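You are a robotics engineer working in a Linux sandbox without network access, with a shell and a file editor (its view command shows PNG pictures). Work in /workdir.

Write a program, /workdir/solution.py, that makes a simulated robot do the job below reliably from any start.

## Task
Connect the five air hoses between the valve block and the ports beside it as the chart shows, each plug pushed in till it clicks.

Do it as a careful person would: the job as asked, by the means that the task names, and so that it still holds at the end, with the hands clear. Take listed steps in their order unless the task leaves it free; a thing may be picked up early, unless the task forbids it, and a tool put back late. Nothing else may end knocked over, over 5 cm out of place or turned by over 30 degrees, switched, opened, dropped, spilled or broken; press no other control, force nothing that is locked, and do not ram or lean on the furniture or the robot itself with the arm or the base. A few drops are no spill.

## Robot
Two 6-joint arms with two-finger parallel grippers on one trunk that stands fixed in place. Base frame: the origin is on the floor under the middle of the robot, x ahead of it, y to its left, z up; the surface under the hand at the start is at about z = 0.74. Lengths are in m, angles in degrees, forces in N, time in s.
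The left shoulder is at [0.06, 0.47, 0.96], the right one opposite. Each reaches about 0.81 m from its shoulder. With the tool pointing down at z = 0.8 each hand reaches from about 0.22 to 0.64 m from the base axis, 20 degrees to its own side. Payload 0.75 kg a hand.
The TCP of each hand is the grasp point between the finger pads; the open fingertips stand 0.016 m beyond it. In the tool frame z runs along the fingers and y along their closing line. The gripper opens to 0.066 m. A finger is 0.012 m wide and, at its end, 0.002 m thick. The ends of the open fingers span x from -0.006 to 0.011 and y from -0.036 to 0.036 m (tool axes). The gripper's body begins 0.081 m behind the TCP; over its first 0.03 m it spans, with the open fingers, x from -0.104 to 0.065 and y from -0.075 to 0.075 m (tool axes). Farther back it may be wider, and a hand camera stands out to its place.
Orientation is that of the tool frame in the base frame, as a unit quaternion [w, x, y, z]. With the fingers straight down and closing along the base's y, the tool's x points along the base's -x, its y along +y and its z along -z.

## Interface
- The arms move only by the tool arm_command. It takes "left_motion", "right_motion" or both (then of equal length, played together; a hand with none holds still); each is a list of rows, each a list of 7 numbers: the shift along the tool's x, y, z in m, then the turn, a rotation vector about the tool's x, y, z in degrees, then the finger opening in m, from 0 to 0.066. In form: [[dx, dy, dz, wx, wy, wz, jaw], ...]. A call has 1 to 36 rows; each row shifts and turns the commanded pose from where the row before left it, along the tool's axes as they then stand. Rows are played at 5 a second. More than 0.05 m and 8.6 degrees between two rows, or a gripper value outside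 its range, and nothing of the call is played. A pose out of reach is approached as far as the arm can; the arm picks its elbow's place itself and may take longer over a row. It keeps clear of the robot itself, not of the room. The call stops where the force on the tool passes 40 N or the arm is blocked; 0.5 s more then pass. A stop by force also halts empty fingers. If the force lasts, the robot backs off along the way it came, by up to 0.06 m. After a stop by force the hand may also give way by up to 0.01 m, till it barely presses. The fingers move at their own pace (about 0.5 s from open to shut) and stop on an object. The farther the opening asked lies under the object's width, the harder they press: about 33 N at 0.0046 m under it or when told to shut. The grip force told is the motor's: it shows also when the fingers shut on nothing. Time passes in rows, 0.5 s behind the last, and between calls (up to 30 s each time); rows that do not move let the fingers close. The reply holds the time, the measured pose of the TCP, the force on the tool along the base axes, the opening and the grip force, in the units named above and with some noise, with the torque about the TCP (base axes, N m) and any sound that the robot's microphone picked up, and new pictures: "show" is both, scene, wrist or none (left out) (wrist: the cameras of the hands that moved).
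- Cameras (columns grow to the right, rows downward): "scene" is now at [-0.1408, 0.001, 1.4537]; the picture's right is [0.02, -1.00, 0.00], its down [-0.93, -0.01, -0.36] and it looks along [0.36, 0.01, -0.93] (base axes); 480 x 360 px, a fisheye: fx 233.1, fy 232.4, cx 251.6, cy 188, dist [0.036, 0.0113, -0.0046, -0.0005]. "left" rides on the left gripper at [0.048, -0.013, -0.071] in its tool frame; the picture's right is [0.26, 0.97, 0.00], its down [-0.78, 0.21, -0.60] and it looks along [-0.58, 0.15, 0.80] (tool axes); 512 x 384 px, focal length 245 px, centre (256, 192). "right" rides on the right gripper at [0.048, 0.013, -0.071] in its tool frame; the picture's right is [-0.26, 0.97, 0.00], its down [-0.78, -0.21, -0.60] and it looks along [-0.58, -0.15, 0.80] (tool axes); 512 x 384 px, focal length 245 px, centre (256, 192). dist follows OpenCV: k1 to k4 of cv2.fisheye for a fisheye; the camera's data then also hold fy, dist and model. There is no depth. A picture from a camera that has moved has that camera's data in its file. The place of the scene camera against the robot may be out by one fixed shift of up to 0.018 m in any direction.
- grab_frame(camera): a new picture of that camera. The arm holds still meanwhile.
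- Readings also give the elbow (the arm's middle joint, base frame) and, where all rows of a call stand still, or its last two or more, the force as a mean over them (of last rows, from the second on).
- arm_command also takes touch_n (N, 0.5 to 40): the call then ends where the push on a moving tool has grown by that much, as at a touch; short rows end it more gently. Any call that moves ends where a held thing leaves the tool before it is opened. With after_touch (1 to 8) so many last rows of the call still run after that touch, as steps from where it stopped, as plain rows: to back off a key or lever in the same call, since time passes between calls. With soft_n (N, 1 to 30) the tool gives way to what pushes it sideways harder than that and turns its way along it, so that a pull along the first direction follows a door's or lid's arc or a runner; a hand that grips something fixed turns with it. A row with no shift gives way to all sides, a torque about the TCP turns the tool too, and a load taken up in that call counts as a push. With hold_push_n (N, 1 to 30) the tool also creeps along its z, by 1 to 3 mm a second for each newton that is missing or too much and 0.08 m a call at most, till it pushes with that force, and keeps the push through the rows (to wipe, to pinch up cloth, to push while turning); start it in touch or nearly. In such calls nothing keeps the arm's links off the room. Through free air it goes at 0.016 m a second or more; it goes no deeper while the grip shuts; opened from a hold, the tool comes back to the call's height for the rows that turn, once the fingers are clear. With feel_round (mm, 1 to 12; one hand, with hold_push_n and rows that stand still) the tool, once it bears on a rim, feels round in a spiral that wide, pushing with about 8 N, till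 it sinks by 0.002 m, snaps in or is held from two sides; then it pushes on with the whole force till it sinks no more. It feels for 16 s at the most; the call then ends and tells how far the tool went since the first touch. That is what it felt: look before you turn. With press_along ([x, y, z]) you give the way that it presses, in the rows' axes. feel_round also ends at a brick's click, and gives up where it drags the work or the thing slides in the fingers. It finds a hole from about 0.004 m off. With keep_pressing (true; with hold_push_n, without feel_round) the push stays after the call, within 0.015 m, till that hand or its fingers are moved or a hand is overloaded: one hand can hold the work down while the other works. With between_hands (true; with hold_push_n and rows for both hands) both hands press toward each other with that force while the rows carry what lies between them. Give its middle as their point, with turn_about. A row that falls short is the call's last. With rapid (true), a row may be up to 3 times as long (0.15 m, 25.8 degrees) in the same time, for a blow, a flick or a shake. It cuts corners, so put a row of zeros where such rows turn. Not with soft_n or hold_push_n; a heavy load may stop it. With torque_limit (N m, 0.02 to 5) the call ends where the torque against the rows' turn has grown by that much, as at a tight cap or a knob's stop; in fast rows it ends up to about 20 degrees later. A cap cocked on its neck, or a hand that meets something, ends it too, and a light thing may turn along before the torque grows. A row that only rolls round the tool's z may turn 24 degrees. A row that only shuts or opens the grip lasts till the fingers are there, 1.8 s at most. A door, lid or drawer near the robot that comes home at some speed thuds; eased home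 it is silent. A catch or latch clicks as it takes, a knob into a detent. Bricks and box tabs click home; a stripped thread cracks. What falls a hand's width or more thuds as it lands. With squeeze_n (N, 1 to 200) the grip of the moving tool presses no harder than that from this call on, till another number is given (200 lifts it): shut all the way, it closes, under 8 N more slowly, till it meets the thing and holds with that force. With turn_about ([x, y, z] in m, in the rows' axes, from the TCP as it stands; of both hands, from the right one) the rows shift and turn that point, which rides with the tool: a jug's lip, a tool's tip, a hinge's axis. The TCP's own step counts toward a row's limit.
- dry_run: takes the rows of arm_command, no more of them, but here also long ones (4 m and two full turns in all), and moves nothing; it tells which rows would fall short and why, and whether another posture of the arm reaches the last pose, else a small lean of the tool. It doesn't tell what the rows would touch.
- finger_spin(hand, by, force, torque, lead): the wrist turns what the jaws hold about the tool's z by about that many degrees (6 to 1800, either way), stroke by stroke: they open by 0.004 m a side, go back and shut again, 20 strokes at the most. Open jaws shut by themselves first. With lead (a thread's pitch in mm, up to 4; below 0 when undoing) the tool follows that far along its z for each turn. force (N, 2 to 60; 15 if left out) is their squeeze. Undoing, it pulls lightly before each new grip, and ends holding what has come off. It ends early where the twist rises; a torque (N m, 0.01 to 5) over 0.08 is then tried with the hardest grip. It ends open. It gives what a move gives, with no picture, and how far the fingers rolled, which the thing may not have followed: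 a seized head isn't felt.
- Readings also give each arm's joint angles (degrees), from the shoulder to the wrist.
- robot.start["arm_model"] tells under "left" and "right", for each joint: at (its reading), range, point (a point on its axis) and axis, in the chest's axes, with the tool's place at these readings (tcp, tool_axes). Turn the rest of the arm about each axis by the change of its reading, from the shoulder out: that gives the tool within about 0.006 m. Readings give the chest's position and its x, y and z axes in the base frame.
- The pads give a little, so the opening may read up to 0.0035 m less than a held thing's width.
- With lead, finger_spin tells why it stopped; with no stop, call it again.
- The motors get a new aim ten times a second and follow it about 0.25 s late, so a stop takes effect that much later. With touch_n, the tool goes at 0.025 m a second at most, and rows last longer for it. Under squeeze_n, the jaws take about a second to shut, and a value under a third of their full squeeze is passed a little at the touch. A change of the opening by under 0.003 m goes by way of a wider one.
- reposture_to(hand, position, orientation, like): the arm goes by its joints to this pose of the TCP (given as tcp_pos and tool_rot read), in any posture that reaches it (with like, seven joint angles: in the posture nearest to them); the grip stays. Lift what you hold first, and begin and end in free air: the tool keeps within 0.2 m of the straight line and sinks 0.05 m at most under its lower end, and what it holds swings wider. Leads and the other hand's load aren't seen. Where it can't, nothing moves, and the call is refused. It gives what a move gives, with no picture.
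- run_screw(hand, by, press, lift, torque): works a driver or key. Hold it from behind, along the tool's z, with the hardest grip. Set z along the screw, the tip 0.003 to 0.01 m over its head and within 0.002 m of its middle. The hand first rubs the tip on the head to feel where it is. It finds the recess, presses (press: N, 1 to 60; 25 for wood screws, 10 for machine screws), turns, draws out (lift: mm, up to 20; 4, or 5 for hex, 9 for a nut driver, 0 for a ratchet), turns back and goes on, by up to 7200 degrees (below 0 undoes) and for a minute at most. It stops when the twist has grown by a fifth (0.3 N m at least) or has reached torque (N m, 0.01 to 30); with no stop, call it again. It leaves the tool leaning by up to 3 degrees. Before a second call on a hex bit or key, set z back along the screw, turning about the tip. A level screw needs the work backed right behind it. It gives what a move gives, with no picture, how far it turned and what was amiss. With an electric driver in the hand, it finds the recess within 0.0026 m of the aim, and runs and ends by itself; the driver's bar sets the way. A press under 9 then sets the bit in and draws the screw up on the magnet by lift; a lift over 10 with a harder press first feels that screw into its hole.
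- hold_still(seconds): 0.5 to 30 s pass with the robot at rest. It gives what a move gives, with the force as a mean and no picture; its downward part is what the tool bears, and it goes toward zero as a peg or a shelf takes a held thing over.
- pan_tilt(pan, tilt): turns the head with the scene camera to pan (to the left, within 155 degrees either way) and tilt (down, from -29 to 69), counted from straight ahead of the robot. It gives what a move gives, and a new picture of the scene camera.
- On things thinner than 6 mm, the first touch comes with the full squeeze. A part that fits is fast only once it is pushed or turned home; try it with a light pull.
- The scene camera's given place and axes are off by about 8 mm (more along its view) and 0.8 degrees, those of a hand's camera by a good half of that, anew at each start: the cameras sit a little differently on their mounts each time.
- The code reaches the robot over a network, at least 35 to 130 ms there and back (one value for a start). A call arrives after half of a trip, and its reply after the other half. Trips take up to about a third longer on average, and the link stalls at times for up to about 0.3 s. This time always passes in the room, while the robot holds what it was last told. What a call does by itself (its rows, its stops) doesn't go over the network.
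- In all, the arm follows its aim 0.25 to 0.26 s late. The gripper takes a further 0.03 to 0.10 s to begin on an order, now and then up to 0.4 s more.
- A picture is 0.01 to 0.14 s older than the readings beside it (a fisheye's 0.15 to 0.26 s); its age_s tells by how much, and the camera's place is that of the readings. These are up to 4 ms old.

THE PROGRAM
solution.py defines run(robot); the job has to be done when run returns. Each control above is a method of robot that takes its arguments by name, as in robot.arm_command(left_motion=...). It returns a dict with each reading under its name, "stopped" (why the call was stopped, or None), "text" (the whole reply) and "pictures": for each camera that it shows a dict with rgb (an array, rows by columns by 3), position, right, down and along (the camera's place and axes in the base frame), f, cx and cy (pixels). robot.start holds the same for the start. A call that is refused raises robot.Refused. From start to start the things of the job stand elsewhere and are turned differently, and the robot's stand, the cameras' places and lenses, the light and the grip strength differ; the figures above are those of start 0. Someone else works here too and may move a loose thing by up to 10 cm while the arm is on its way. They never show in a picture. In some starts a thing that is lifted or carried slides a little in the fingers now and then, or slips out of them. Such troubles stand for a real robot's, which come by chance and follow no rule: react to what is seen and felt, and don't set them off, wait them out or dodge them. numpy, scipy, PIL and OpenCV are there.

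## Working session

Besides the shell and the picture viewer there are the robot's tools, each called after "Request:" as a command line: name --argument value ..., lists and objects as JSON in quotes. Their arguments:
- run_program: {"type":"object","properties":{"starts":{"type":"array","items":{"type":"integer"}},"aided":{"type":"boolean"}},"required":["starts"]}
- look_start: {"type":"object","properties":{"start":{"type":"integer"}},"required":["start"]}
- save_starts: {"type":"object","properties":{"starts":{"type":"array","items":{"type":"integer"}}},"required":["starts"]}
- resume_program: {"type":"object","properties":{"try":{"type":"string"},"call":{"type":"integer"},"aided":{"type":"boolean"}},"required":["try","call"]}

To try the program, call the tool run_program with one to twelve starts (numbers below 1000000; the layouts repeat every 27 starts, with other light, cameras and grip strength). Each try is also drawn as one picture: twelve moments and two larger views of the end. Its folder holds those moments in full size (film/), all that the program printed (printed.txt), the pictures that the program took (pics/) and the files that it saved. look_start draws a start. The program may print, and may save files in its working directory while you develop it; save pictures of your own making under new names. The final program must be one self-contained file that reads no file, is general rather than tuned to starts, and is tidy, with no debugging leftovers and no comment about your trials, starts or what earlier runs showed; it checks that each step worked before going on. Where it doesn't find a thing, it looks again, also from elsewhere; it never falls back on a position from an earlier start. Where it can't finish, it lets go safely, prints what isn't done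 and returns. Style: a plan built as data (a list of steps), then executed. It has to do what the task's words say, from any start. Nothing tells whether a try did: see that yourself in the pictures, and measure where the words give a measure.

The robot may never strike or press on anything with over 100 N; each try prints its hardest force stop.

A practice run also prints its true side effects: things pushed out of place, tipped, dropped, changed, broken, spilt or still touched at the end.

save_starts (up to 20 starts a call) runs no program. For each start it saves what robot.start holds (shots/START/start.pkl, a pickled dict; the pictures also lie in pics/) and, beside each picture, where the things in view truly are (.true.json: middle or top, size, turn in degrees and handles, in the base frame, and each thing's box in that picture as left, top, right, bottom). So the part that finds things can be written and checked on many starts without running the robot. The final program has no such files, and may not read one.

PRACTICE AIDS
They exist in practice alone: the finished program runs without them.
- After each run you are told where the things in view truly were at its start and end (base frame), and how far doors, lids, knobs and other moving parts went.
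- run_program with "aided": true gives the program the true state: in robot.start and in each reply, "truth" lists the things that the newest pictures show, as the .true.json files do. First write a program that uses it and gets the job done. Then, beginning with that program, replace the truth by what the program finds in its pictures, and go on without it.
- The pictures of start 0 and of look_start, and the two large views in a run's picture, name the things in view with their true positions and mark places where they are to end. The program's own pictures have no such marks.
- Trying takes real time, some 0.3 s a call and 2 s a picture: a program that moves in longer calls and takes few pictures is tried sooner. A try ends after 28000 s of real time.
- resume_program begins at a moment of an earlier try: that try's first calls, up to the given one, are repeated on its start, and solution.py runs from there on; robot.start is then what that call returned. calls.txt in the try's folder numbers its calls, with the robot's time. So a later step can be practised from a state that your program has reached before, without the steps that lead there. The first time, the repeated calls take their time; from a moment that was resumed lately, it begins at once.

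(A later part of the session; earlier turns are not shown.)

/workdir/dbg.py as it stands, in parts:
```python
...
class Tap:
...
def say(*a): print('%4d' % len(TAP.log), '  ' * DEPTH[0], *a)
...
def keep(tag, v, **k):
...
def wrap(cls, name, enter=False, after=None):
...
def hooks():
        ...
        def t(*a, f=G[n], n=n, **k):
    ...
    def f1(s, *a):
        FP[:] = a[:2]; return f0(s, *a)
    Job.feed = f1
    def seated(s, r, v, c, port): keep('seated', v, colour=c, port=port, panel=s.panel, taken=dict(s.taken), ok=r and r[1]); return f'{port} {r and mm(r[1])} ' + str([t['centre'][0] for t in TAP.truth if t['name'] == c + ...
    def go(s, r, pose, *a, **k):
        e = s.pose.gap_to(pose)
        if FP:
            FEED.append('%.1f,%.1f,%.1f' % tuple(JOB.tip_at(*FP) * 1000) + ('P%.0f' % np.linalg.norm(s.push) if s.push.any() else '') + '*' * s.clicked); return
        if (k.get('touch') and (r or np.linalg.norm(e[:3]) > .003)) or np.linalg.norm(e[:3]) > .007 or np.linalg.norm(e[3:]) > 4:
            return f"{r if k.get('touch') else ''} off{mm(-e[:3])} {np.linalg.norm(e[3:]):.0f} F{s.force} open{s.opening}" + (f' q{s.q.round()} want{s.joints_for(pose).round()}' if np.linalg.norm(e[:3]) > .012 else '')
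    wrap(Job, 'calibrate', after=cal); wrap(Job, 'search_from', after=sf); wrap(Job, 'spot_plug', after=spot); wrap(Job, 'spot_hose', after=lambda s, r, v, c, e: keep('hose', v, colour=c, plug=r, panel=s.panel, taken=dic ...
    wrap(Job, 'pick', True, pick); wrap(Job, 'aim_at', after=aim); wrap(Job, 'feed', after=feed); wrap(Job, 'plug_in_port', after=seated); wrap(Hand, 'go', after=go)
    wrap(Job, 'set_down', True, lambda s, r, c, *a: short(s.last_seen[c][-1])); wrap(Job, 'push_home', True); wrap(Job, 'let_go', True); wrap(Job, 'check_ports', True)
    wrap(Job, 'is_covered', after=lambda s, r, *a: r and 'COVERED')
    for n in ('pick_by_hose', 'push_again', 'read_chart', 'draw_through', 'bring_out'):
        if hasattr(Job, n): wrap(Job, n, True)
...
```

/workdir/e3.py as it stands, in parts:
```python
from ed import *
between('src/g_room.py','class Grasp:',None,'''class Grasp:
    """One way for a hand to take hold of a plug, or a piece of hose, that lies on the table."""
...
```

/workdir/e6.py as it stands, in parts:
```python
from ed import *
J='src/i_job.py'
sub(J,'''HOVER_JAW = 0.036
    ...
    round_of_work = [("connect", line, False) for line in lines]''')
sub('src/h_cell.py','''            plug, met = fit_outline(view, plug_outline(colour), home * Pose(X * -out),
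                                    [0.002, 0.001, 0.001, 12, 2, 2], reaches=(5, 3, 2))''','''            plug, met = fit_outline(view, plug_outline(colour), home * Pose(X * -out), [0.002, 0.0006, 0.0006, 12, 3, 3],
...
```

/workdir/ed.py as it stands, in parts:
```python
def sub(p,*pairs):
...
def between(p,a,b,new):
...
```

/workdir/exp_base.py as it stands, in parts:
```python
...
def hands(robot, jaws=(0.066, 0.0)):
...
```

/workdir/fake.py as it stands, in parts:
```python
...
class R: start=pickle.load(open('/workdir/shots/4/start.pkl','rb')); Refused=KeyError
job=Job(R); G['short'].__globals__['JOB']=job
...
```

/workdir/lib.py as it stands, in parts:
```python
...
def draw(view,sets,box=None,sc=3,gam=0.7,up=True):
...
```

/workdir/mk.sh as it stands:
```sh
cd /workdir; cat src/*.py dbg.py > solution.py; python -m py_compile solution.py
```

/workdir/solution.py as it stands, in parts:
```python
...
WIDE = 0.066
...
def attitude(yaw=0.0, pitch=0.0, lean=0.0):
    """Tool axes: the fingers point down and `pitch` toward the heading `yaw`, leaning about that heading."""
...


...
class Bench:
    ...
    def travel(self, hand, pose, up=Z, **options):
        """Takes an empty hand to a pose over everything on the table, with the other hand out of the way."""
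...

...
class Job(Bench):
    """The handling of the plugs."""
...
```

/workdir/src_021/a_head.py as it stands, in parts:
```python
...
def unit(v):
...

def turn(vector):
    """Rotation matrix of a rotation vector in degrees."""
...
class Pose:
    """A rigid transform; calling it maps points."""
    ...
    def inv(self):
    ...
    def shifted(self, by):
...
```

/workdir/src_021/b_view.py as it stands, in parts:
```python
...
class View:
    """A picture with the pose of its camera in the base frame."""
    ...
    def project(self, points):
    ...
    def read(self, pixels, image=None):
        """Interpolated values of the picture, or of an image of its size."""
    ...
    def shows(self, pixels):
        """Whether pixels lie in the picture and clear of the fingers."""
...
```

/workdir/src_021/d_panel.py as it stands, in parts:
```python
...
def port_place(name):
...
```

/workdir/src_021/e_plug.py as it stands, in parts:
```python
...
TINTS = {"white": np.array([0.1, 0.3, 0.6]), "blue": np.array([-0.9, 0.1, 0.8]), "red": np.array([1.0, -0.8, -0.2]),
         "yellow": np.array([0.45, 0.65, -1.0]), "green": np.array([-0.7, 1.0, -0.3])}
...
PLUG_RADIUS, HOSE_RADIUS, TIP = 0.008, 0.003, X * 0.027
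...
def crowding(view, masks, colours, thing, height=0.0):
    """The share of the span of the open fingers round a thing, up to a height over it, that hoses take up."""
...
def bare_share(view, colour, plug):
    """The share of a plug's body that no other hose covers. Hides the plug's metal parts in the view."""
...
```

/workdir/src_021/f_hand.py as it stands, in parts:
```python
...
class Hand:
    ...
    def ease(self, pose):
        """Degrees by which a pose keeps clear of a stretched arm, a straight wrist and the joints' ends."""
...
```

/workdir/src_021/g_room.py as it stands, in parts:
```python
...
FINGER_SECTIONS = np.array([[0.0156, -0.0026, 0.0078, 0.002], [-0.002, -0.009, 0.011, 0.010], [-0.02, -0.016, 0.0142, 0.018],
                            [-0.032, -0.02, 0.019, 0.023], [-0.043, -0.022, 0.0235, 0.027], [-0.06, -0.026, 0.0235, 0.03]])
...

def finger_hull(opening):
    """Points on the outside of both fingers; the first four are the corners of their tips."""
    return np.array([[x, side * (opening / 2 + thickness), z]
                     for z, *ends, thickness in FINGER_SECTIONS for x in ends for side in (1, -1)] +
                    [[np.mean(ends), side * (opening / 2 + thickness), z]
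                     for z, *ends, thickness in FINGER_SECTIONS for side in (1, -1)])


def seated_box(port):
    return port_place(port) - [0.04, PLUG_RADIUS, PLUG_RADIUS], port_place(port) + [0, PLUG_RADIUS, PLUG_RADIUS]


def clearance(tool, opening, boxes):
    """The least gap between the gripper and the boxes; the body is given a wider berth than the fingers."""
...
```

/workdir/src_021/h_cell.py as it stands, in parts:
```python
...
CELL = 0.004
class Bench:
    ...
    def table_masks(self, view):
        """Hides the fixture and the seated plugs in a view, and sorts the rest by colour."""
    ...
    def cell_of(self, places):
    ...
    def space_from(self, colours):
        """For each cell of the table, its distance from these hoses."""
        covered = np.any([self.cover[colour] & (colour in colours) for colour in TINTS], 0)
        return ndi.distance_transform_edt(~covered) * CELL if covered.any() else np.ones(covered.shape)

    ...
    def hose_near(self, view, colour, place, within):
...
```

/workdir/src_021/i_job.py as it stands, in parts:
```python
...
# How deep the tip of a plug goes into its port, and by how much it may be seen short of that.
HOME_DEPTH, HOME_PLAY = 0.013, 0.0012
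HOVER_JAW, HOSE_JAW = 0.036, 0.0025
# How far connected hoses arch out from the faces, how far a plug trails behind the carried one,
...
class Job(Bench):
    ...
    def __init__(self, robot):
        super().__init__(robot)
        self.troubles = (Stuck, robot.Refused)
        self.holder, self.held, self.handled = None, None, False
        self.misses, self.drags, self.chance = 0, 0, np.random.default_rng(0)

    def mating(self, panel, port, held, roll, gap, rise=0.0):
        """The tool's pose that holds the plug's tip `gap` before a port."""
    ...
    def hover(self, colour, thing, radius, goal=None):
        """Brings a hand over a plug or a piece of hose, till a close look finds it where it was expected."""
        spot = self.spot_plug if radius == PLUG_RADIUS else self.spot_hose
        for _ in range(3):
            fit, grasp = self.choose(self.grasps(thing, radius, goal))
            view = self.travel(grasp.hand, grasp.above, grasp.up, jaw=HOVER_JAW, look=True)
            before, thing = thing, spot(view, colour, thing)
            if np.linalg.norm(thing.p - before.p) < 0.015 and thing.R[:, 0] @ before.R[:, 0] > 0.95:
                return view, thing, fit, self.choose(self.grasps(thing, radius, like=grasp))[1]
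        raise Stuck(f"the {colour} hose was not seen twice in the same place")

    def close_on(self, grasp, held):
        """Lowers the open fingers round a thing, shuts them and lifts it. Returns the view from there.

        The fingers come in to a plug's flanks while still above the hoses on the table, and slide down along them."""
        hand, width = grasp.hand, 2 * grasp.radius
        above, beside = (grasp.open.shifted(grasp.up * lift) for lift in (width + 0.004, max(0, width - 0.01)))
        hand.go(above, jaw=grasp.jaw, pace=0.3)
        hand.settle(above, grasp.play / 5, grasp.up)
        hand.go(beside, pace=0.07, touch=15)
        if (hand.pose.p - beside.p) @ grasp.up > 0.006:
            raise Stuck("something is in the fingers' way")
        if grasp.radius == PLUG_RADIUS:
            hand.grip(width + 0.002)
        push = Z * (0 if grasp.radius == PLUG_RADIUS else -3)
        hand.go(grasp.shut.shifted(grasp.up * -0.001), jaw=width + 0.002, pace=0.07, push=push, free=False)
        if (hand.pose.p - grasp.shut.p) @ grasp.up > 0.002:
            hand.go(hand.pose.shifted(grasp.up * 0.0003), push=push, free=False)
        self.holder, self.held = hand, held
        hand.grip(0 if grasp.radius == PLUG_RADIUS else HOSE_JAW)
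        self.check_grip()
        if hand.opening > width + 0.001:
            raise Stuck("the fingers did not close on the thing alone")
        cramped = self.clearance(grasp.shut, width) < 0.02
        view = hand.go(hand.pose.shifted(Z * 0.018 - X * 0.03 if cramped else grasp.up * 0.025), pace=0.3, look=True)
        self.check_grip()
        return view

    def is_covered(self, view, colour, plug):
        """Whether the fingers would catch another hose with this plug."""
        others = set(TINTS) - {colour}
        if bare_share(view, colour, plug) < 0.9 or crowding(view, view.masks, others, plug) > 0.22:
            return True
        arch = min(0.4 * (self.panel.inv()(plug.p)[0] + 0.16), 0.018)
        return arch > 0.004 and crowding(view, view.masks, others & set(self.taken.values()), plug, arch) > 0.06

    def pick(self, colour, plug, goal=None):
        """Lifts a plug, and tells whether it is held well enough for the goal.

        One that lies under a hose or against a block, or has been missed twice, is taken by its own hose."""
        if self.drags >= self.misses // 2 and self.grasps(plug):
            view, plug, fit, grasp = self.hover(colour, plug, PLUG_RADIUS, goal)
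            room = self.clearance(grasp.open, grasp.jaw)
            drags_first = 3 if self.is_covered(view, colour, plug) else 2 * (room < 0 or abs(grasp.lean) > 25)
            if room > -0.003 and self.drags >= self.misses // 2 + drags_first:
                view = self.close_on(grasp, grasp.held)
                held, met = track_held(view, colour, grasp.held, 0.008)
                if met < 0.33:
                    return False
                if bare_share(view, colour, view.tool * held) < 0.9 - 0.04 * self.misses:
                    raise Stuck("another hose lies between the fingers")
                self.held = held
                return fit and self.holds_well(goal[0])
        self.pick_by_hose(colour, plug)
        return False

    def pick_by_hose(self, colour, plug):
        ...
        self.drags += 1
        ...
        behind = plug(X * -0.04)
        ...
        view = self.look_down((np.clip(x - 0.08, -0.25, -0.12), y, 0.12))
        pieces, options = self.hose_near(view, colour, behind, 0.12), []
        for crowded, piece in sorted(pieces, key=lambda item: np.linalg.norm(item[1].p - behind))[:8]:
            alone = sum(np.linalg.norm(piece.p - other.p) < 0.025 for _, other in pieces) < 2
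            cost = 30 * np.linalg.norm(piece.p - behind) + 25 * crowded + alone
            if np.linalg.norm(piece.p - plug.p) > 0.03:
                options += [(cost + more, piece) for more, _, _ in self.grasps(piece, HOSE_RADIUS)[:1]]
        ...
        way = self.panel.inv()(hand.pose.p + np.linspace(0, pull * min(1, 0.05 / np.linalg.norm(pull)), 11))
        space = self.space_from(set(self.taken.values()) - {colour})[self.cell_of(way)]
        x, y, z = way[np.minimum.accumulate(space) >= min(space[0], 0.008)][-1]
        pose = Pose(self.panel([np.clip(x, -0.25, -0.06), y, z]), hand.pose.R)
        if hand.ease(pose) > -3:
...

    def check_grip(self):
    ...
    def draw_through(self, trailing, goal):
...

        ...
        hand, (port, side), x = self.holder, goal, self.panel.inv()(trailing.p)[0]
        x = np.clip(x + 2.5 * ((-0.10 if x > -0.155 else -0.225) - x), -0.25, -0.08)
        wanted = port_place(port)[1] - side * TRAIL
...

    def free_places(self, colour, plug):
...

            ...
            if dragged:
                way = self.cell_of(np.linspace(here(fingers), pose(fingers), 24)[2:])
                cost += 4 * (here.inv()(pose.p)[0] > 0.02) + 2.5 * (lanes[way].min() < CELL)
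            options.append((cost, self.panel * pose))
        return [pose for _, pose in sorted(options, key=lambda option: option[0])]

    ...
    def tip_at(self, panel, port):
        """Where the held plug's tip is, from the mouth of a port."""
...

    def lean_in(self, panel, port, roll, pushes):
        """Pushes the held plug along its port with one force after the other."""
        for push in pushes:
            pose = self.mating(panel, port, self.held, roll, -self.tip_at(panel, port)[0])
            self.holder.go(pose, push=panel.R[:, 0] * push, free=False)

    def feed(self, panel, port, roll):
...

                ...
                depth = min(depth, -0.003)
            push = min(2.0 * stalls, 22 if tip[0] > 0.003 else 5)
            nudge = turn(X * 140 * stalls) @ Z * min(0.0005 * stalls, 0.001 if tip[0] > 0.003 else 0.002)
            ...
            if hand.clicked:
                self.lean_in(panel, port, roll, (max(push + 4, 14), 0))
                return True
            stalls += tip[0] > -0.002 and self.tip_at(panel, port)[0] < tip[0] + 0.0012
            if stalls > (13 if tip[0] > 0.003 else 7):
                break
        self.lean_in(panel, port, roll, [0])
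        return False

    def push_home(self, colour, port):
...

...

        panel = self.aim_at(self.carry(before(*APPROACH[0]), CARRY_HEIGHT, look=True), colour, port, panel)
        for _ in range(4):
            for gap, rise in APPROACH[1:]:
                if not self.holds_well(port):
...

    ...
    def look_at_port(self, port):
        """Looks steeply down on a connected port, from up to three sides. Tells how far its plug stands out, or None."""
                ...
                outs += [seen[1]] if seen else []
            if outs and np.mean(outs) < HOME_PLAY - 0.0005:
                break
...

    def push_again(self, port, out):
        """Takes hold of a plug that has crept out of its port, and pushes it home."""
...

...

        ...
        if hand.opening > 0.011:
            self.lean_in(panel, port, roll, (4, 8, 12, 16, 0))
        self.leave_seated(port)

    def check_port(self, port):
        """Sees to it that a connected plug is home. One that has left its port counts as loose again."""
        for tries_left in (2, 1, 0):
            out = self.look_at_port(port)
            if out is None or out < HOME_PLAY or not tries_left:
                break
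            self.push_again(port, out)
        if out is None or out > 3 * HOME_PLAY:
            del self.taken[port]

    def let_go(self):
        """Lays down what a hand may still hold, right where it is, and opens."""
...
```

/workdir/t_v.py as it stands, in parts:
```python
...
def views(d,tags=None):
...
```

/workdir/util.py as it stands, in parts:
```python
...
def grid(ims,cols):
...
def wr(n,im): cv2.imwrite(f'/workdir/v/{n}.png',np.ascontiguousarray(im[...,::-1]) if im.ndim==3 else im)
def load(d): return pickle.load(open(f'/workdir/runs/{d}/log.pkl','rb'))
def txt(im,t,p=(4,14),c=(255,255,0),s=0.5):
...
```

View /workdir/v/a.png

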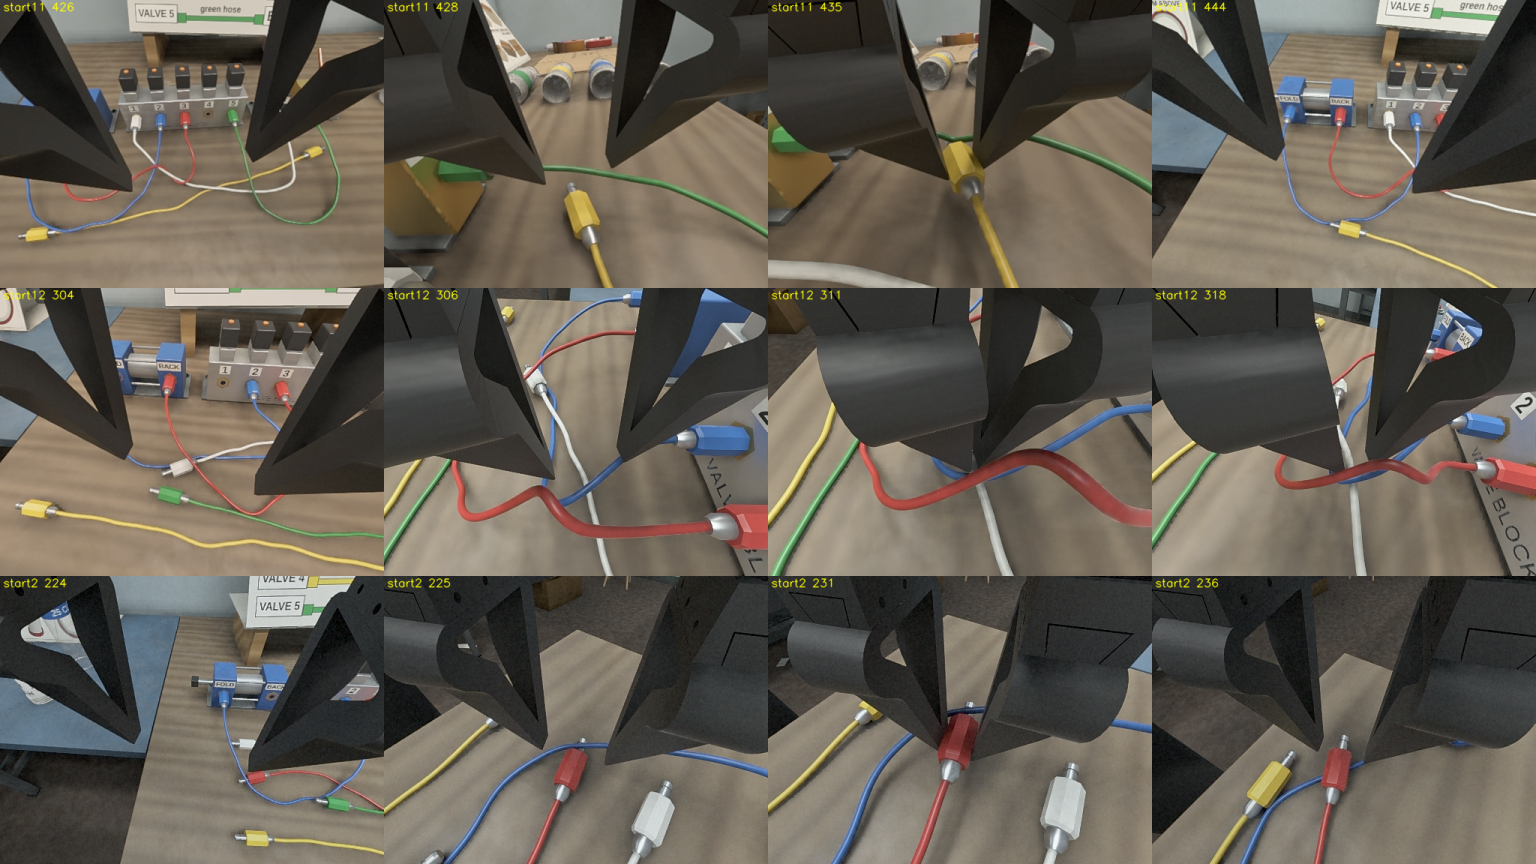

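```bash
cd /workdir && python - <<'E'
from ed import *
between('src/g_room.py','def finger_hull','def seated_box','''def finger_hull(opening):
    """Points on the edges and backs of both fingers; the first four are the corners of their tips."""
    return np.array([[x, side * (opening / 2 + y), z] for z, low, high, thick in FINGER_SECTIONS
                     for x, y in ((low, thick), (high, thick), ((low + high) / 2, thick), (low, 0)) for side in (1, -1)])


''')
sub('src/h_cell.py','''        """For each cell of the table, its distance from these hoses."""
        covered = np.any([self.cover[colour] & (colour in colours) for colour in TINTS], 0)
''','''        """For each cell of the table, its distance from these hoses, also where they arch out of their ports."""
        covered = np.any([self.cover[colour] & (colour in colours) for colour in TINTS], 0)
        for port, colour in self.taken.items():
            covered |= (np.abs(self.cells - port_place(port)) < [0.11, 0.008, 1]).all(2) & (colour in colours)
''')
sub('src/i_job.py',
'''    def close_on(self, grasp, held):
        """Lowers the open fingers round a thing, shuts them and lifts it. Returns the view from there.
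''','''    def close_on(self, grasp, held, slide=None):
        """Lowers the open fingers round a thing, shuts them and lifts it, after a slide if one is given.
''',
'''        cramped = self.clearance(grasp.shut, width) < 0.02
        view = hand.go(hand.pose.shifted(Z * 0.018 - X * 0.03 if cramped else grasp.up * 0.025), pace=0.3, look=True)
        self.check_grip()
        return view
''','''        if slide is not None:
            hand.go(hand.pose.shifted(slide), pace=0.25)
        cramped = self.clearance(hand.pose, width) < 0.012
        view = hand.go(hand.pose.shifted(Z * 0.018 - X * 0.03 if cramped else grasp.up * 0.025), pace=0.3, look=True)
        self.check_grip()
        return view

    def overhang(self, view, colour, thing):
        """How much of the room round a thing is taken up by other hoses that are connected, low or arching."""
        height = np.clip(0.4 * (self.panel.inv()(thing.p)[0] + 0.16), 0, 0.018)
        return crowding(view, view.masks, set(self.taken.values()) - {colour}, thing, height)

    def slide_for(self, view, colour, plug, grasp):
        """The shift that draws a plug's nose from under another hose; None if there is no need or no room."""
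        nose, slide = plug * Pose(TIP), Z * 0.004 - unit(plug.R[:, 0] * [1, 1, 0]) * 0.03
        crossed = crowding(view, view.masks, set(TINTS) - {colour}, nose) > 0.15 or self.overhang(view, colour, nose) > 0.04
        after = grasp.shut.shifted(slide)
        return slide if crossed and grasp.hand.ease(after) > 0 and self.clearance(after, 0.016) > 0.002 else None
''',
'''        others = set(TINTS) - {colour}
        if bare_share(view, colour, plug) < 0.9 or crowding(view, view.masks, others, plug) > 0.22:
            return True
        arch = min(0.4 * (self.panel.inv()(plug.p)[0] + 0.16), 0.018)
        return arch > 0.004 and crowding(view, view.masks, others & set(self.taken.values()), plug, arch) > 0.06
''','''        return (bare_share(view, colour, plug) < 0.9 or crowding(view, view.masks, set(TINTS) - {colour}, plug) > 0.22
                or (self.panel.inv()(plug.p)[0] > -0.15 and self.overhang(view, colour, plug) > 0.06))
''',
'view = self.close_on(grasp, grasp.held)','view = self.close_on(grasp, grasp.held, self.slide_for(view, colour, plug, grasp))',
'''        pieces, options = self.hose_near(view, colour, behind, 0.12), []
''','''        pieces, options = self.hose_near(view, colour, behind, 0.12), []
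        space = self.space_from(set(self.taken.values()) - {colour})
''',
'''            cost = 30 * np.linalg.norm(piece.p - behind) + 25 * crowded + alone
''','''            hemmed = max(0, 0.03 - space[self.cell_of(self.panel.inv()(piece.p))])
            cost = 30 * np.linalg.norm(piece.p - behind) + 25 * crowded + 60 * hemmed + alone
''',
'''        space = self.space_from(set(self.taken.values()) - {colour})[self.cell_of(way)]
''','''        space = space[self.cell_of(way)]
''',
'x = np.clip(x + 2.5 * ((-0.10 if x > -0.155 else -0.225) - x), -0.25, -0.08)','x = np.clip(x + 2 * ((-0.105 if x > -0.155 else -0.215) - x), -0.225, -0.09)',
'''                way = self.cell_of(np.linspace(here(fingers), pose(fingers), 24)[2:])
                cost += 4 * (here.inv()(pose.p)[0] > 0.02) + 2.5 * (lanes[way].min() < CELL)
''','''                way = np.linspace(here(fingers), pose(fingers), 24)[2:]
                crossings = way[lanes[self.cell_of(way)] < CELL, 0]
                cost += 4 * (here.inv()(pose.p)[0] > 0.02) + 2.5 * crossings.any() + 3 * (crossings > -0.13).any()
''',
'''    def lean_in(self, panel, port, roll, pushes):
        """Pushes the held plug along its port with one force after the other."""
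        for push in pushes:
            pose = self.mating(panel, port, self.held, roll, -self.tip_at(panel, port)[0])
            self.holder.go(pose, push=panel.R[:, 0] * push, free=False)
''','''    def lean_in(self, *pushes):
        """Pushes the held plug along its port with one force after the other, and eases off."""
        hand, inward = self.holder, self.panel.R[:, 0]
        for push in pushes:
            if np.linalg.norm(hand.force) < MOST_FORCE:
                hand.go(hand.pose.shifted(inward * 0.002), push=inward * push, free=False)
        hand.go(hand.pose, free=False)
''',
'push = min(2.0 * stalls, 22 if','push = min(2.0 * stalls, 20 if',
'self.lean_in(panel, port, roll, (max(push + 4, 14), 0))','self.lean_in(max(push + 3, 11))',
'''            if stalls > (13 if tip[0] > 0.003 else 7):
                break
        self.lean_in(panel, port, roll, [0])''','''            if stalls > (12 if tip[0] > 0.003 else 7) or np.linalg.norm(hand.force) > MOST_FORCE:
                break
        self.lean_in()''',
'        for _ in range(4):\n            for gap, rise','        for _ in range(3):\n            for gap, rise',
'self.lean_in(panel, port, roll, (4, 8, 12, 16, 0))','self.lean_in(3, 7, 11, 14, 16)',
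'''HOME_DEPTH, HOME_PLAY = 0.013, 0.0012
''','''HOME_DEPTH, HOME_PLAY = 0.013, 0.0007
MOST_FORCE = 33
''',
'''            if outs and np.mean(outs) < HOME_PLAY - 0.0005:''','''            if outs and np.mean(outs) < HOME_PLAY / 2:''',
'''        for tries_left in (2, 1, 0):
            out = self.look_at_port(port)
            if out is None or out < HOME_PLAY or not tries_left:
                break
            self.push_again(port, out)
        if out is None or out > 3 * HOME_PLAY:
            del self.taken[port]
''','''        for tries_left in (2, 1, 0):
            out = self.look_at_port(port)
            if out is None or out < HOME_PLAY * (2 if port in self.pressed else 1) or not tries_left:
                break
            self.pressed.add(port)
            self.push_again(port, out)
        if out is None or out > HOME_DEPTH / 2:
            del self.taken[port]
''',
'''        self.holder, self.held, self.handled = None, None, False
''','''        self.holder, self.held, self.handled, self.pressed = None, None, False, set()
''')
sub('dbg.py','''        FP[:] = a[:2]; return f0(s, *a)''','''        FP[:] = a[:2]
        try: return f0(s, *a)
        finally: FP.clear()''',"    wrap(Job, 'is_covered'","    wrap(Job, 'slide_for', after=lambda s, r, *a: r is not None and 'SLIDE')\n    wrap(Job, 'is_covered'")
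E
sh mk.sh; cat > t_slide.py <<'E'
exec(open('fake.py').read().split("if __name__")[0])
import t_v,glob
n=k=0
for d in sorted(glob.glob('runs/021*')):
    o=[]
    for v in t_v.views(d[5:],['spot']):
        job.panel=Pose(v.panel.p,v.panel.R); job.taken=v.taken; job.table_masks(v); plug=Pose(v.plug.p,v.plug.R)
        bare_share(v,v.colour,plug); nose=plug*Pose(TIP); a,b=crowding(v,v.masks,set(TINTS)-{v.colour},nose),job.overhang(v,v.colour,nose); n+=1
        if a>.15 or b>.04: o.append(f'{v.call}{v.colour[0]}:{a:.2f}/{b:.2f}'); k+=1
    print(d[9:],*o)
print(n,k)
E
python t_slide.py; python - <<'E'
import sys; sys.path.insert(0,'/workdir')
from util import *
F=[]
for d in sorted(glob.glob('runs/021*')):
    L=load(d[5:])
    for i,(n,k,r) in enumerate(L):
        if r.get('heard')=='snap':
            h='left' if 'left_motion' in k else 'right'; F.append([np.linalg.norm(L[j][2][h+'_contact_force']) for j in (i-1,i,i+1)])
print(np.percentile(F,[10,50,90,100],axis=0))
E
```

```text
start1 44b:0.17/0.00 57w:0.18/0.00 181r:0.00/0.12 312w:0.18/0.15 402g:0.42/0.32 428g:0.54/0.41 457g:0.55/0.37 482g:0.36/0.31 503g:0.12/0.12
start10 183r:0.18/0.18
start11 66r:2.00/0.00 147b:0.29/0.00 182r:0.33/0.01 263w:0.51/0.37 287w:0.16/0.00 428y:0.02/0.21 491y:0.11/0.11
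start12 33r:2.00/0.00 48w:0.16/0.00 134b:0.19/0.00 301w:0.08/0.06 345w:0.21/0.17 367w:0.15/0.15
start16 46w:0.19/0.00 127b:0.30/0.00 258w:0.00/0.11 356g:0.18/0.00
start2 78b:0.17/0.00 103b:0.16/0.00 162b:0.26/0.00 225r:0.12/0.12
start3 88b:0.36/0.00 188r:0.07/0.07 351y:0.18/0.18
start4 33w:0.16/0.00 222r:0.18/0.00 277w:0.15/0.00
start5 169r:0.20/0.00 303w:0.24/0.27
start8 33b:2.00/0.00 212r:0.18/0.13 229r:0.44/0.00 378g:0.28/0.18
180 43
[[10.7857 12.8816 10.1733]
 [14.4599 15.1162 12.8487]
 [18.7007 19.0201 20.9841]
 [24.0056 23.5784 28.0747]]
```

```bash
cd /workdir && python - <<'E'
from lib import *
best=[]
for d in sorted(glob.glob('runs/0*')):
    if d[5:8] in('019','020','014') : continue
    try: L=load(d[5:])
    except Exception: continue
    b=None
    for i,e in enumerate(L):
        r=e[2] if isinstance(e,tuple) else e
        if not isinstance(r,dict): continue
        for k,p in (r.get('pictures') or {}).items():
            if k!='scene' and p['along'][0]>.75:
                if b is None or p['along'][0]>b[0]: b=(p['along'][0],d[5:],i,p,[t for t in r.get('truth') or [] if 'chart' in t['name']])
    if b: best.append(b)
best.sort(key=lambda b:-b[0])
for b in best[:6]: print(b[:3],np.round(b[3]['position'],2),np.round(b[3]['along'],2),[(t['centre'],t['yaw'],t.get('tilt'),t['size']) for t in b[4]])
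wr('a',grid([txt(draw(View(b[3]),[],sc=1,gam=1),b[1]) for b in best[:6]],3))
E
```

```text
Traceback (most recent call last):
  File "<stdin>", line 9, in <module>
IndexError: tuple index out of range
```

View /workdir/v/a.png

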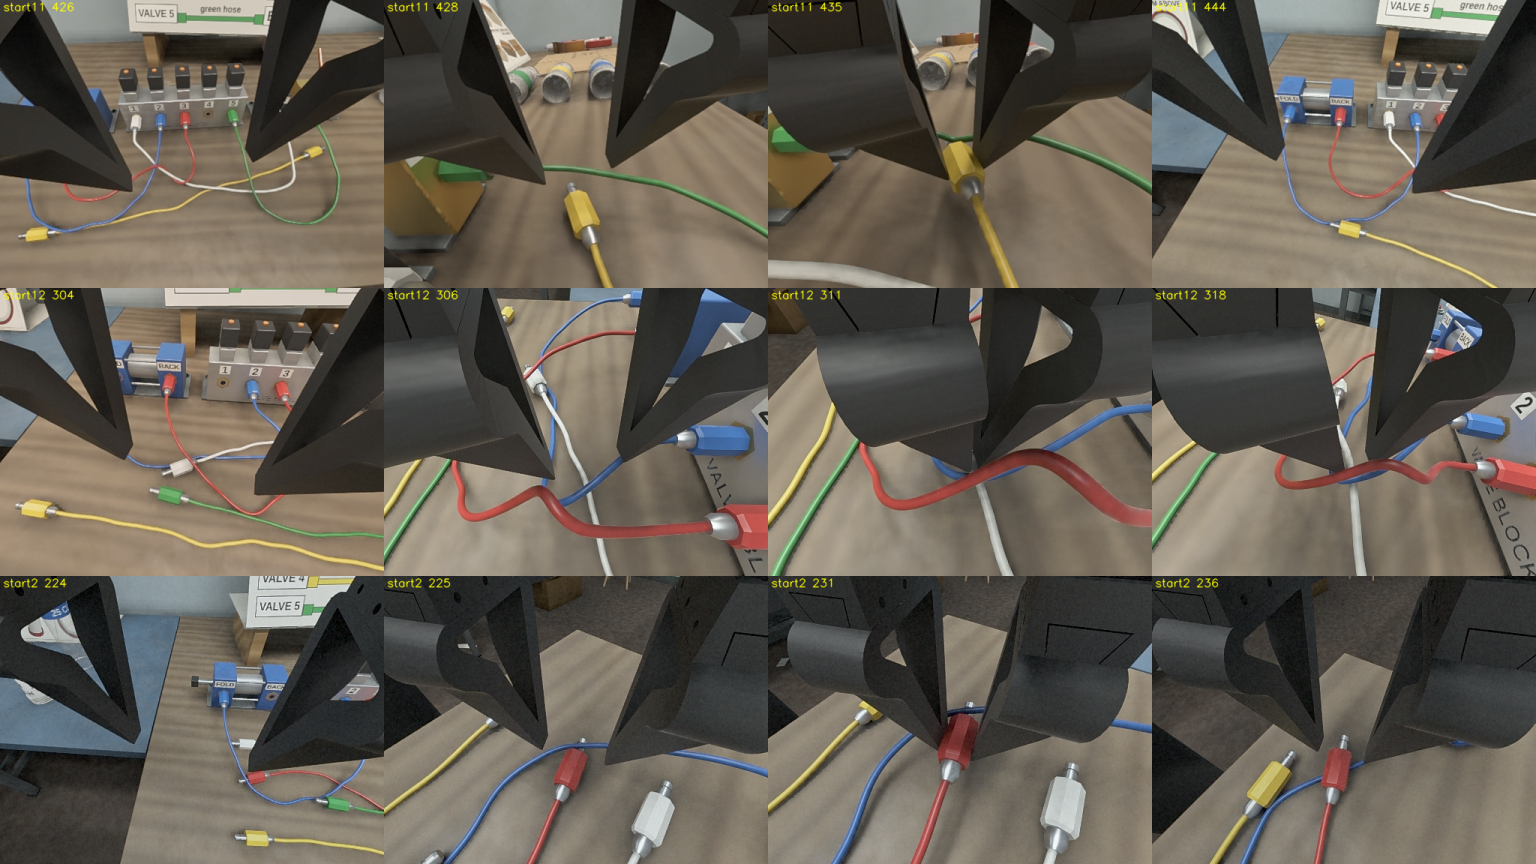

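```bash
cd /workdir && cat > chartlook.py <<'E'

def chart_looks(s):
    for x, y, h, pitch in ((-0.17, 0.03, 0.22, 22), (-0.17, -0.08, 0.22, 22), (-0.05, -0.17, 0.18, 28), (-0.05, 0.12, 0.18, 28), (-0.10, 0, 0.2, 26), (-0.02, -0.14, 0.17, 35)):
        place = s.panel([x, y, h]); hand = s.hands[int(place[1] < 0)]; pose = Pose(place, attitude(-10 * hand.side, pitch))
        say(hand.name, hand.ease(pose))
        if hand.ease(pose) > 0:
            keep('chart', s.travel(hand, pose, jaw=WIDE, look=True), panel=s.panel)
Job.chart_looks = chart_looks
def build_plan(): return [("find_panel", (), True), ("calibrate", ("right",), True), ("calibrate", ("left",), True), ("chart_looks", (), True)]
E
cat src/*.py dbg.py chartlook.py > solution.py
```

```text
(no output)
```

Request:
run_program --starts '[17,21,23]' --aided true

```text
start 17: the program ran to its end; ended at 121 s after 36 calls; force stops 0; side effects: none; picture: runs/022_start17/film.png
truly, at the start (base frame, m): blue air hose middle [0.492, 0.17, 0.743]; blue hose plug middle [0.504, 0.402, 0.748], turned 176.0 degrees; blue hose plug middle [0.491, -0.063, 0.748], turned -178.0 degrees; white air hose middle [0.475, -0.044, 0.744]; white hose plug middle [0.501, 0.188, 0.748], turned 174.0 degrees; white hose plug middle [0.453, -0.276, 0.748], turned 175.0 degrees; red air hose middle [0.433, 0.059, 0.743]; red hose plug middle [0.465, 0.286, 0.748], turned -179.0 degrees; red hose plug middle [0.335, -0.147, 0.748], turned 146.0 degrees; green air hose middle [0.362, 0.1, 0.743]; green hose plug middle [0.384, 0.331, 0.748], turned 176.0 degrees; green hose plug middle [0.31, -0.125, 0.748], turned 159.0 degrees; yellow air hose middle [0.274, 0.183, 0.743]; yellow hose plug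 middle [0.265, 0.416, 0.748], turned -178.0 degrees; yellow hose plug middle [0.283, -0.05, 0.748], turned -178.0 degrees
truly, at the end (base frame, m): blue air hose middle [0.492, 0.17, 0.743]; blue hose plug middle [0.491, -0.063, 0.748], turned -178.0 degrees; white air hose middle [0.475, -0.044, 0.744]; white hose plug middle [0.501, 0.188, 0.748], turned 174.0 degrees; white hose plug middle [0.453, -0.276, 0.748], turned 175.0 degrees; red air hose middle [0.433, 0.059, 0.743]; red hose plug middle [0.465, 0.286, 0.748], turned -179.0 degrees; red hose plug middle [0.335, -0.147, 0.748], turned 146.0 degrees; green air hose middle [0.362, 0.1, 0.743]; green hose plug middle [0.31, -0.125, 0.748], turned 159.0 degrees; yellow air hose middle [0.274, 0.183, 0.743]; yellow hose plug middle [0.265, 0.416, 0.748], turned -178.0 degrees; yellow hose plug middle [0.283, -0.05, 0.748], turned -178.0 degrees; red-banded pack middle [0.307, -0.474, 0.765], turned 0.0 degrees; blue-banded pack middle [0.392, -0.474, 0.765], turned 0.0 degrees; yellow-banded pack middle [0.477, -0.474, 0.765], turned 0.0 degrees

start 21: the program ran to its end; ended at 116 s after 36 calls; force stops 0; side effects: none; picture: runs/022_start21/film.png
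truly, at the start (base frame, m): blue air hose middle [0.474, 0.039, 0.743]; blue hose plug middle [0.471, 0.272, 0.748], turned 180.0 degrees; blue hose plug middle [0.494, -0.193, 0.748], turned -172.0 degrees; white air hose middle [0.451, -0.077, 0.743]; white hose plug middle [0.425, 0.155, 0.748], turned -173.0 degrees; white hose plug middle [0.478, -0.308, 0.748], turned -174.0 degrees; red air hose middle [0.359, 0.024, 0.744]; red hose plug middle [0.362, 0.256, 0.748], turned 178.0 degrees; red hose plug middle [0.316, -0.201, 0.748], turned 153.0 degrees; green air hose middle [0.348, -0.079, 0.743]; green hose plug middle [0.329, 0.153, 0.748], turned -175.0 degrees; green hose plug middle [0.368, -0.311, 0.748], turned -176.0 degrees; yellow air hose middle [0.308, 0.07, 0.743]; yellow hose plug middle [0.309, 0.303, 0.748], turned 180.0 degrees; yellow hose plug middle [0.306, -0.163, 0.748], turned 178.0 degrees
truly, at the end (base frame, m): blue air hose middle [0.474, 0.039, 0.743]; blue hose plug middle [0.494, -0.193, 0.748], turned -172.0 degrees; white air hose middle [0.451, -0.077, 0.743]; white hose plug middle [0.425, 0.155, 0.748], turned -173.0 degrees; white hose plug middle [0.478, -0.308, 0.748], turned -174.0 degrees; red air hose middle [0.359, 0.024, 0.744]; red hose plug middle [0.362, 0.256, 0.748], turned 178.0 degrees; red hose plug middle [0.316, -0.201, 0.748], turned 153.0 degrees; green air hose middle [0.348, -0.079, 0.743]; green hose plug middle [0.329, 0.153, 0.748], turned -175.0 degrees; green hose plug middle [0.368, -0.311, 0.748], turned -176.0 degrees; yellow air hose middle [0.308, 0.07, 0.743]; yellow hose plug middle [0.309, 0.303, 0.748], turned 180.0 degrees; yellow hose plug middle [0.306, -0.163, 0.748],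 turned 178.0 degrees; red-banded pack middle [0.307, -0.574, 0.765], turned 0.0 degrees; blue-banded pack middle [0.392, -0.574, 0.765], turned 0.0 degrees

start 23: the program ran to its end; ended at 120 s after 36 calls; force stops 0; side effects: none; picture: runs/022_start23/film.png
truly, at the start (base frame, m): blue air hose middle [0.447, 0.13, 0.744]; blue hose plug middle [0.417, 0.361, 0.748], turned -172.0 degrees; blue hose plug middle [0.483, -0.1, 0.748], turned -167.0 degrees; white air hose middle [0.468, 0.034, 0.743]; white hose plug middle [0.493, 0.265, 0.748], turned 174.0 degrees; white hose plug middle [0.446, -0.198, 0.748], turned 177.0 degrees; red air hose middle [0.371, 0.086, 0.743]; red hose plug middle [0.371, 0.319, 0.748], turned 179.0 degrees; red hose plug middle [0.353, -0.145, 0.748], turned 164.0 degrees; green air hose middle [0.361, -0.058, 0.743]; green hose plug middle [0.32, 0.171, 0.748], turned -170.0 degrees; green hose plug middle [0.399, -0.287, 0.748], turned -171.0 degrees; yellow air hose middle [0.284, 0.015, 0.743]; yellow hose plug middle [0.303, 0.248, 0.748], turned 175.0 degrees; yellow hose plug middle [0.264, -0.217, 0.748], turned 175.0 degrees; air line chart middle [0.719, 0.094, 0.923], turned -80.0 degrees
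truly, at the end (base frame, m): blue air hose middle [0.447, 0.13, 0.744]; blue hose plug middle [0.483, -0.1, 0.748], turned -167.0 degrees; white air hose middle [0.468, 0.034, 0.743]; white hose plug middle [0.493, 0.265, 0.748], turned 174.0 degrees; white hose plug middle [0.446, -0.198, 0.748], turned 177.0 degrees; red air hose middle [0.371, 0.086, 0.743]; red hose plug middle [0.371, 0.319, 0.748], turned 179.0 degrees; red hose plug middle [0.353, -0.145, 0.748], turned 164.0 degrees; green air hose middle [0.361, -0.058, 0.743]; green hose plug middle [0.32, 0.171, 0.748], turned -170.0 degrees; green hose plug middle [0.399, -0.287, 0.748], turned -171.0 degrees; yellow air hose middle [0.284, 0.015, 0.743]; yellow hose plug middle [0.303, 0.248, 0.748], turned 175.0 degrees; yellow hose plug middle [0.264, -0.217, 0.748], turned 175.0 degrees; red-banded pack middle [0.307, -0.474, 0.765], turned 0.0 degrees; blue-banded pack middle [0.392, -0.474, 0.765], turned 0.0 degrees
```

```bash
cd /workdir && sh mk.sh; python - <<'E'
from t_v import *
ims=[]
for d in ('022_start17','022_start21','022_start23'):
    V=views(d,['chart']); print(len(V),[(t['centre'],t['yaw'],t['size']) for v in V for t in v.truth if 'chart' in t['name']][:1],V[0].panel.p)
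    ims+=[txt(draw(V[i],[],sc=1,gam=1),f'{d} {V[i].call}') for i in (0,2)]
wr('a',grid(ims[::2]+ims[1::2],3))
E
```

```text
6 [([0.701, 0.155, 0.923], -83.0, [0.42, 0.193, 0.365])] [0.5044 0.0802 0.7821]
6 [([0.812, 0.059, 0.923], -89.0, [0.42, 0.193, 0.365])] [ 0.5048 -0.0251  0.7819]
6 [([0.719, 0.094, 0.923], -80.0, [0.42, 0.193, 0.365])] [0.5028 0.0764 0.7818]
```

View /workdir/v/a.png

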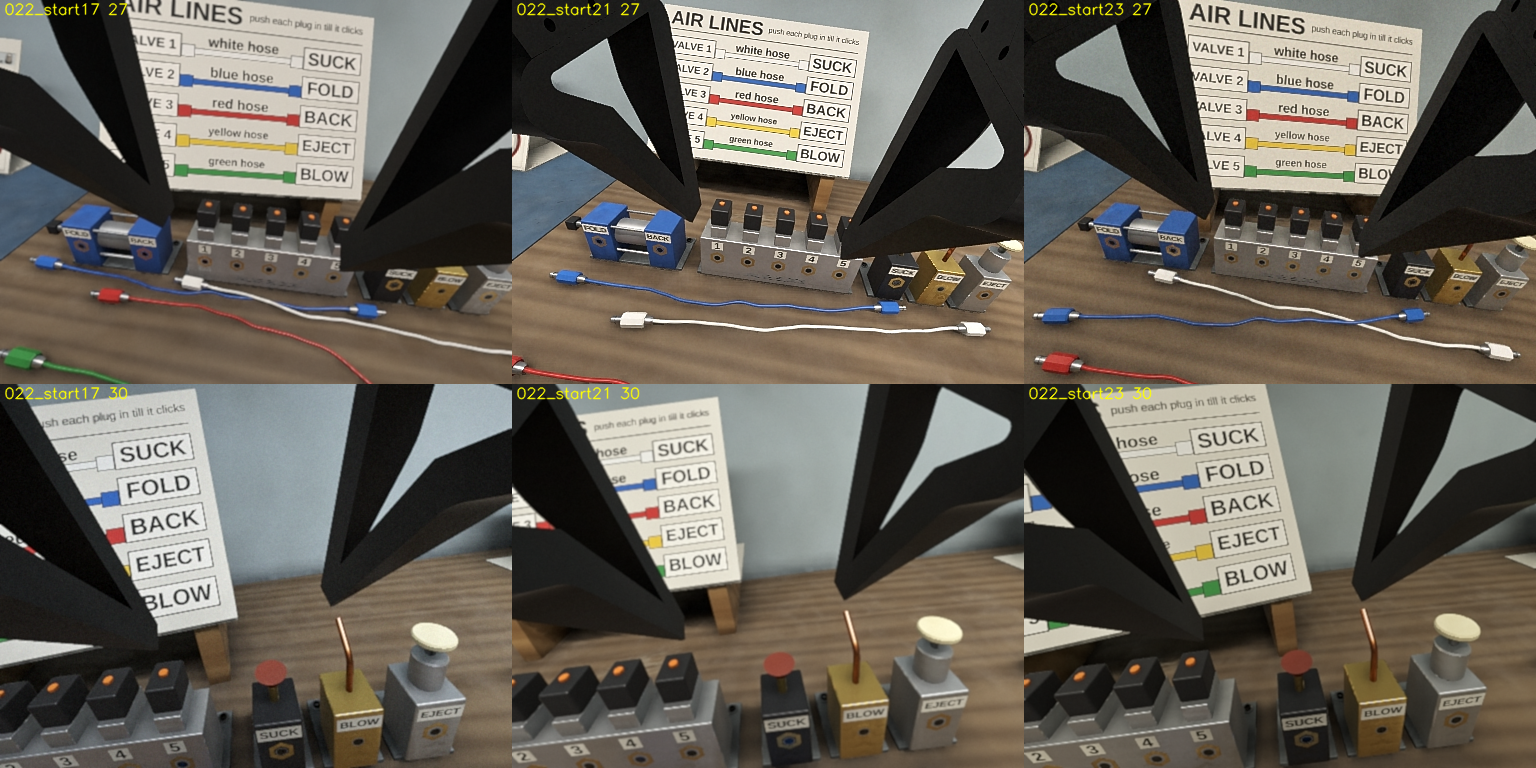

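```bash
cd /workdir && cat > t_ch.py <<'E'
from t_v import *
from scipy.optimize import minimize
ims=[]
for d in ('022_start17','022_start21','022_start23'):
    V=views(d,['chart']); t=[t for v in V for t in v.truth if 'chart' in t['name']][0]
    def pose(s): return Pose([t['centre'][0]+s[0]/100,t['centre'][1],V[0].panel.p[2]+0.18],turn(Z*(t['yaw']+90+s[2]))@turn(Y*s[1]))
    def warp(s,step=.003,h=(.19,.12),blur=0):
        z,y=np.mgrid[h[1]:-h[1]:-step,h[0]:-h[0]:-step]; P=pose(s)(np.dstack([0*y,y,z])); U=[v.project(P) for v in V]
        return np.array([v.read(u) if not blur else v.read(u,cv2.GaussianBlur(v.rgb,(0,0),blur)) for v,u in zip(V,U)]),np.array([v.shows(u) for v,u in zip(V,U)])[...,None]
    def cost(s,b):
        I,W=warp(s,blur=b); I=I/np.array([np.median(i[w[...,0]],0) if w.any() else [1,1,1] for i,w in zip(I,W)])[:,None,None]; m=(I*W).sum(0)/(W.sum(0)+1e-6); return (np.abs(I-m)*W).sum()/W.sum()
    s=min(([a,b,0] for a in np.arange(-4,6,1.) for b in range(10,45,5)),key=lambda s:cost(s,2))
    s=minimize(cost,s,(0,),'Nelder-Mead',options=dict(initial_simplex=s+np.r_[np.zeros((1,3)),np.diag([.5,2,2])],maxfev=120)).x; print(s,pose(s).p-V[0].panel.p)
    I,W=warp(s,.001,(.25,.2)); ims.append(((I*W).sum(0)/(W.sum(0)+1e-6)).astype(np.uint8))
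wr('a',grid(ims,3))
E
python t_ch.py
```

```text
[-3.0604 30.7051 -0.7714] [0.166  0.0748 0.18  ]
[-2.6756 29.8121 -1.028 ] [0.2804 0.0841 0.18  ]
[-3.5964 29.6812  0.4363] [0.1802 0.0176 0.18  ]
```

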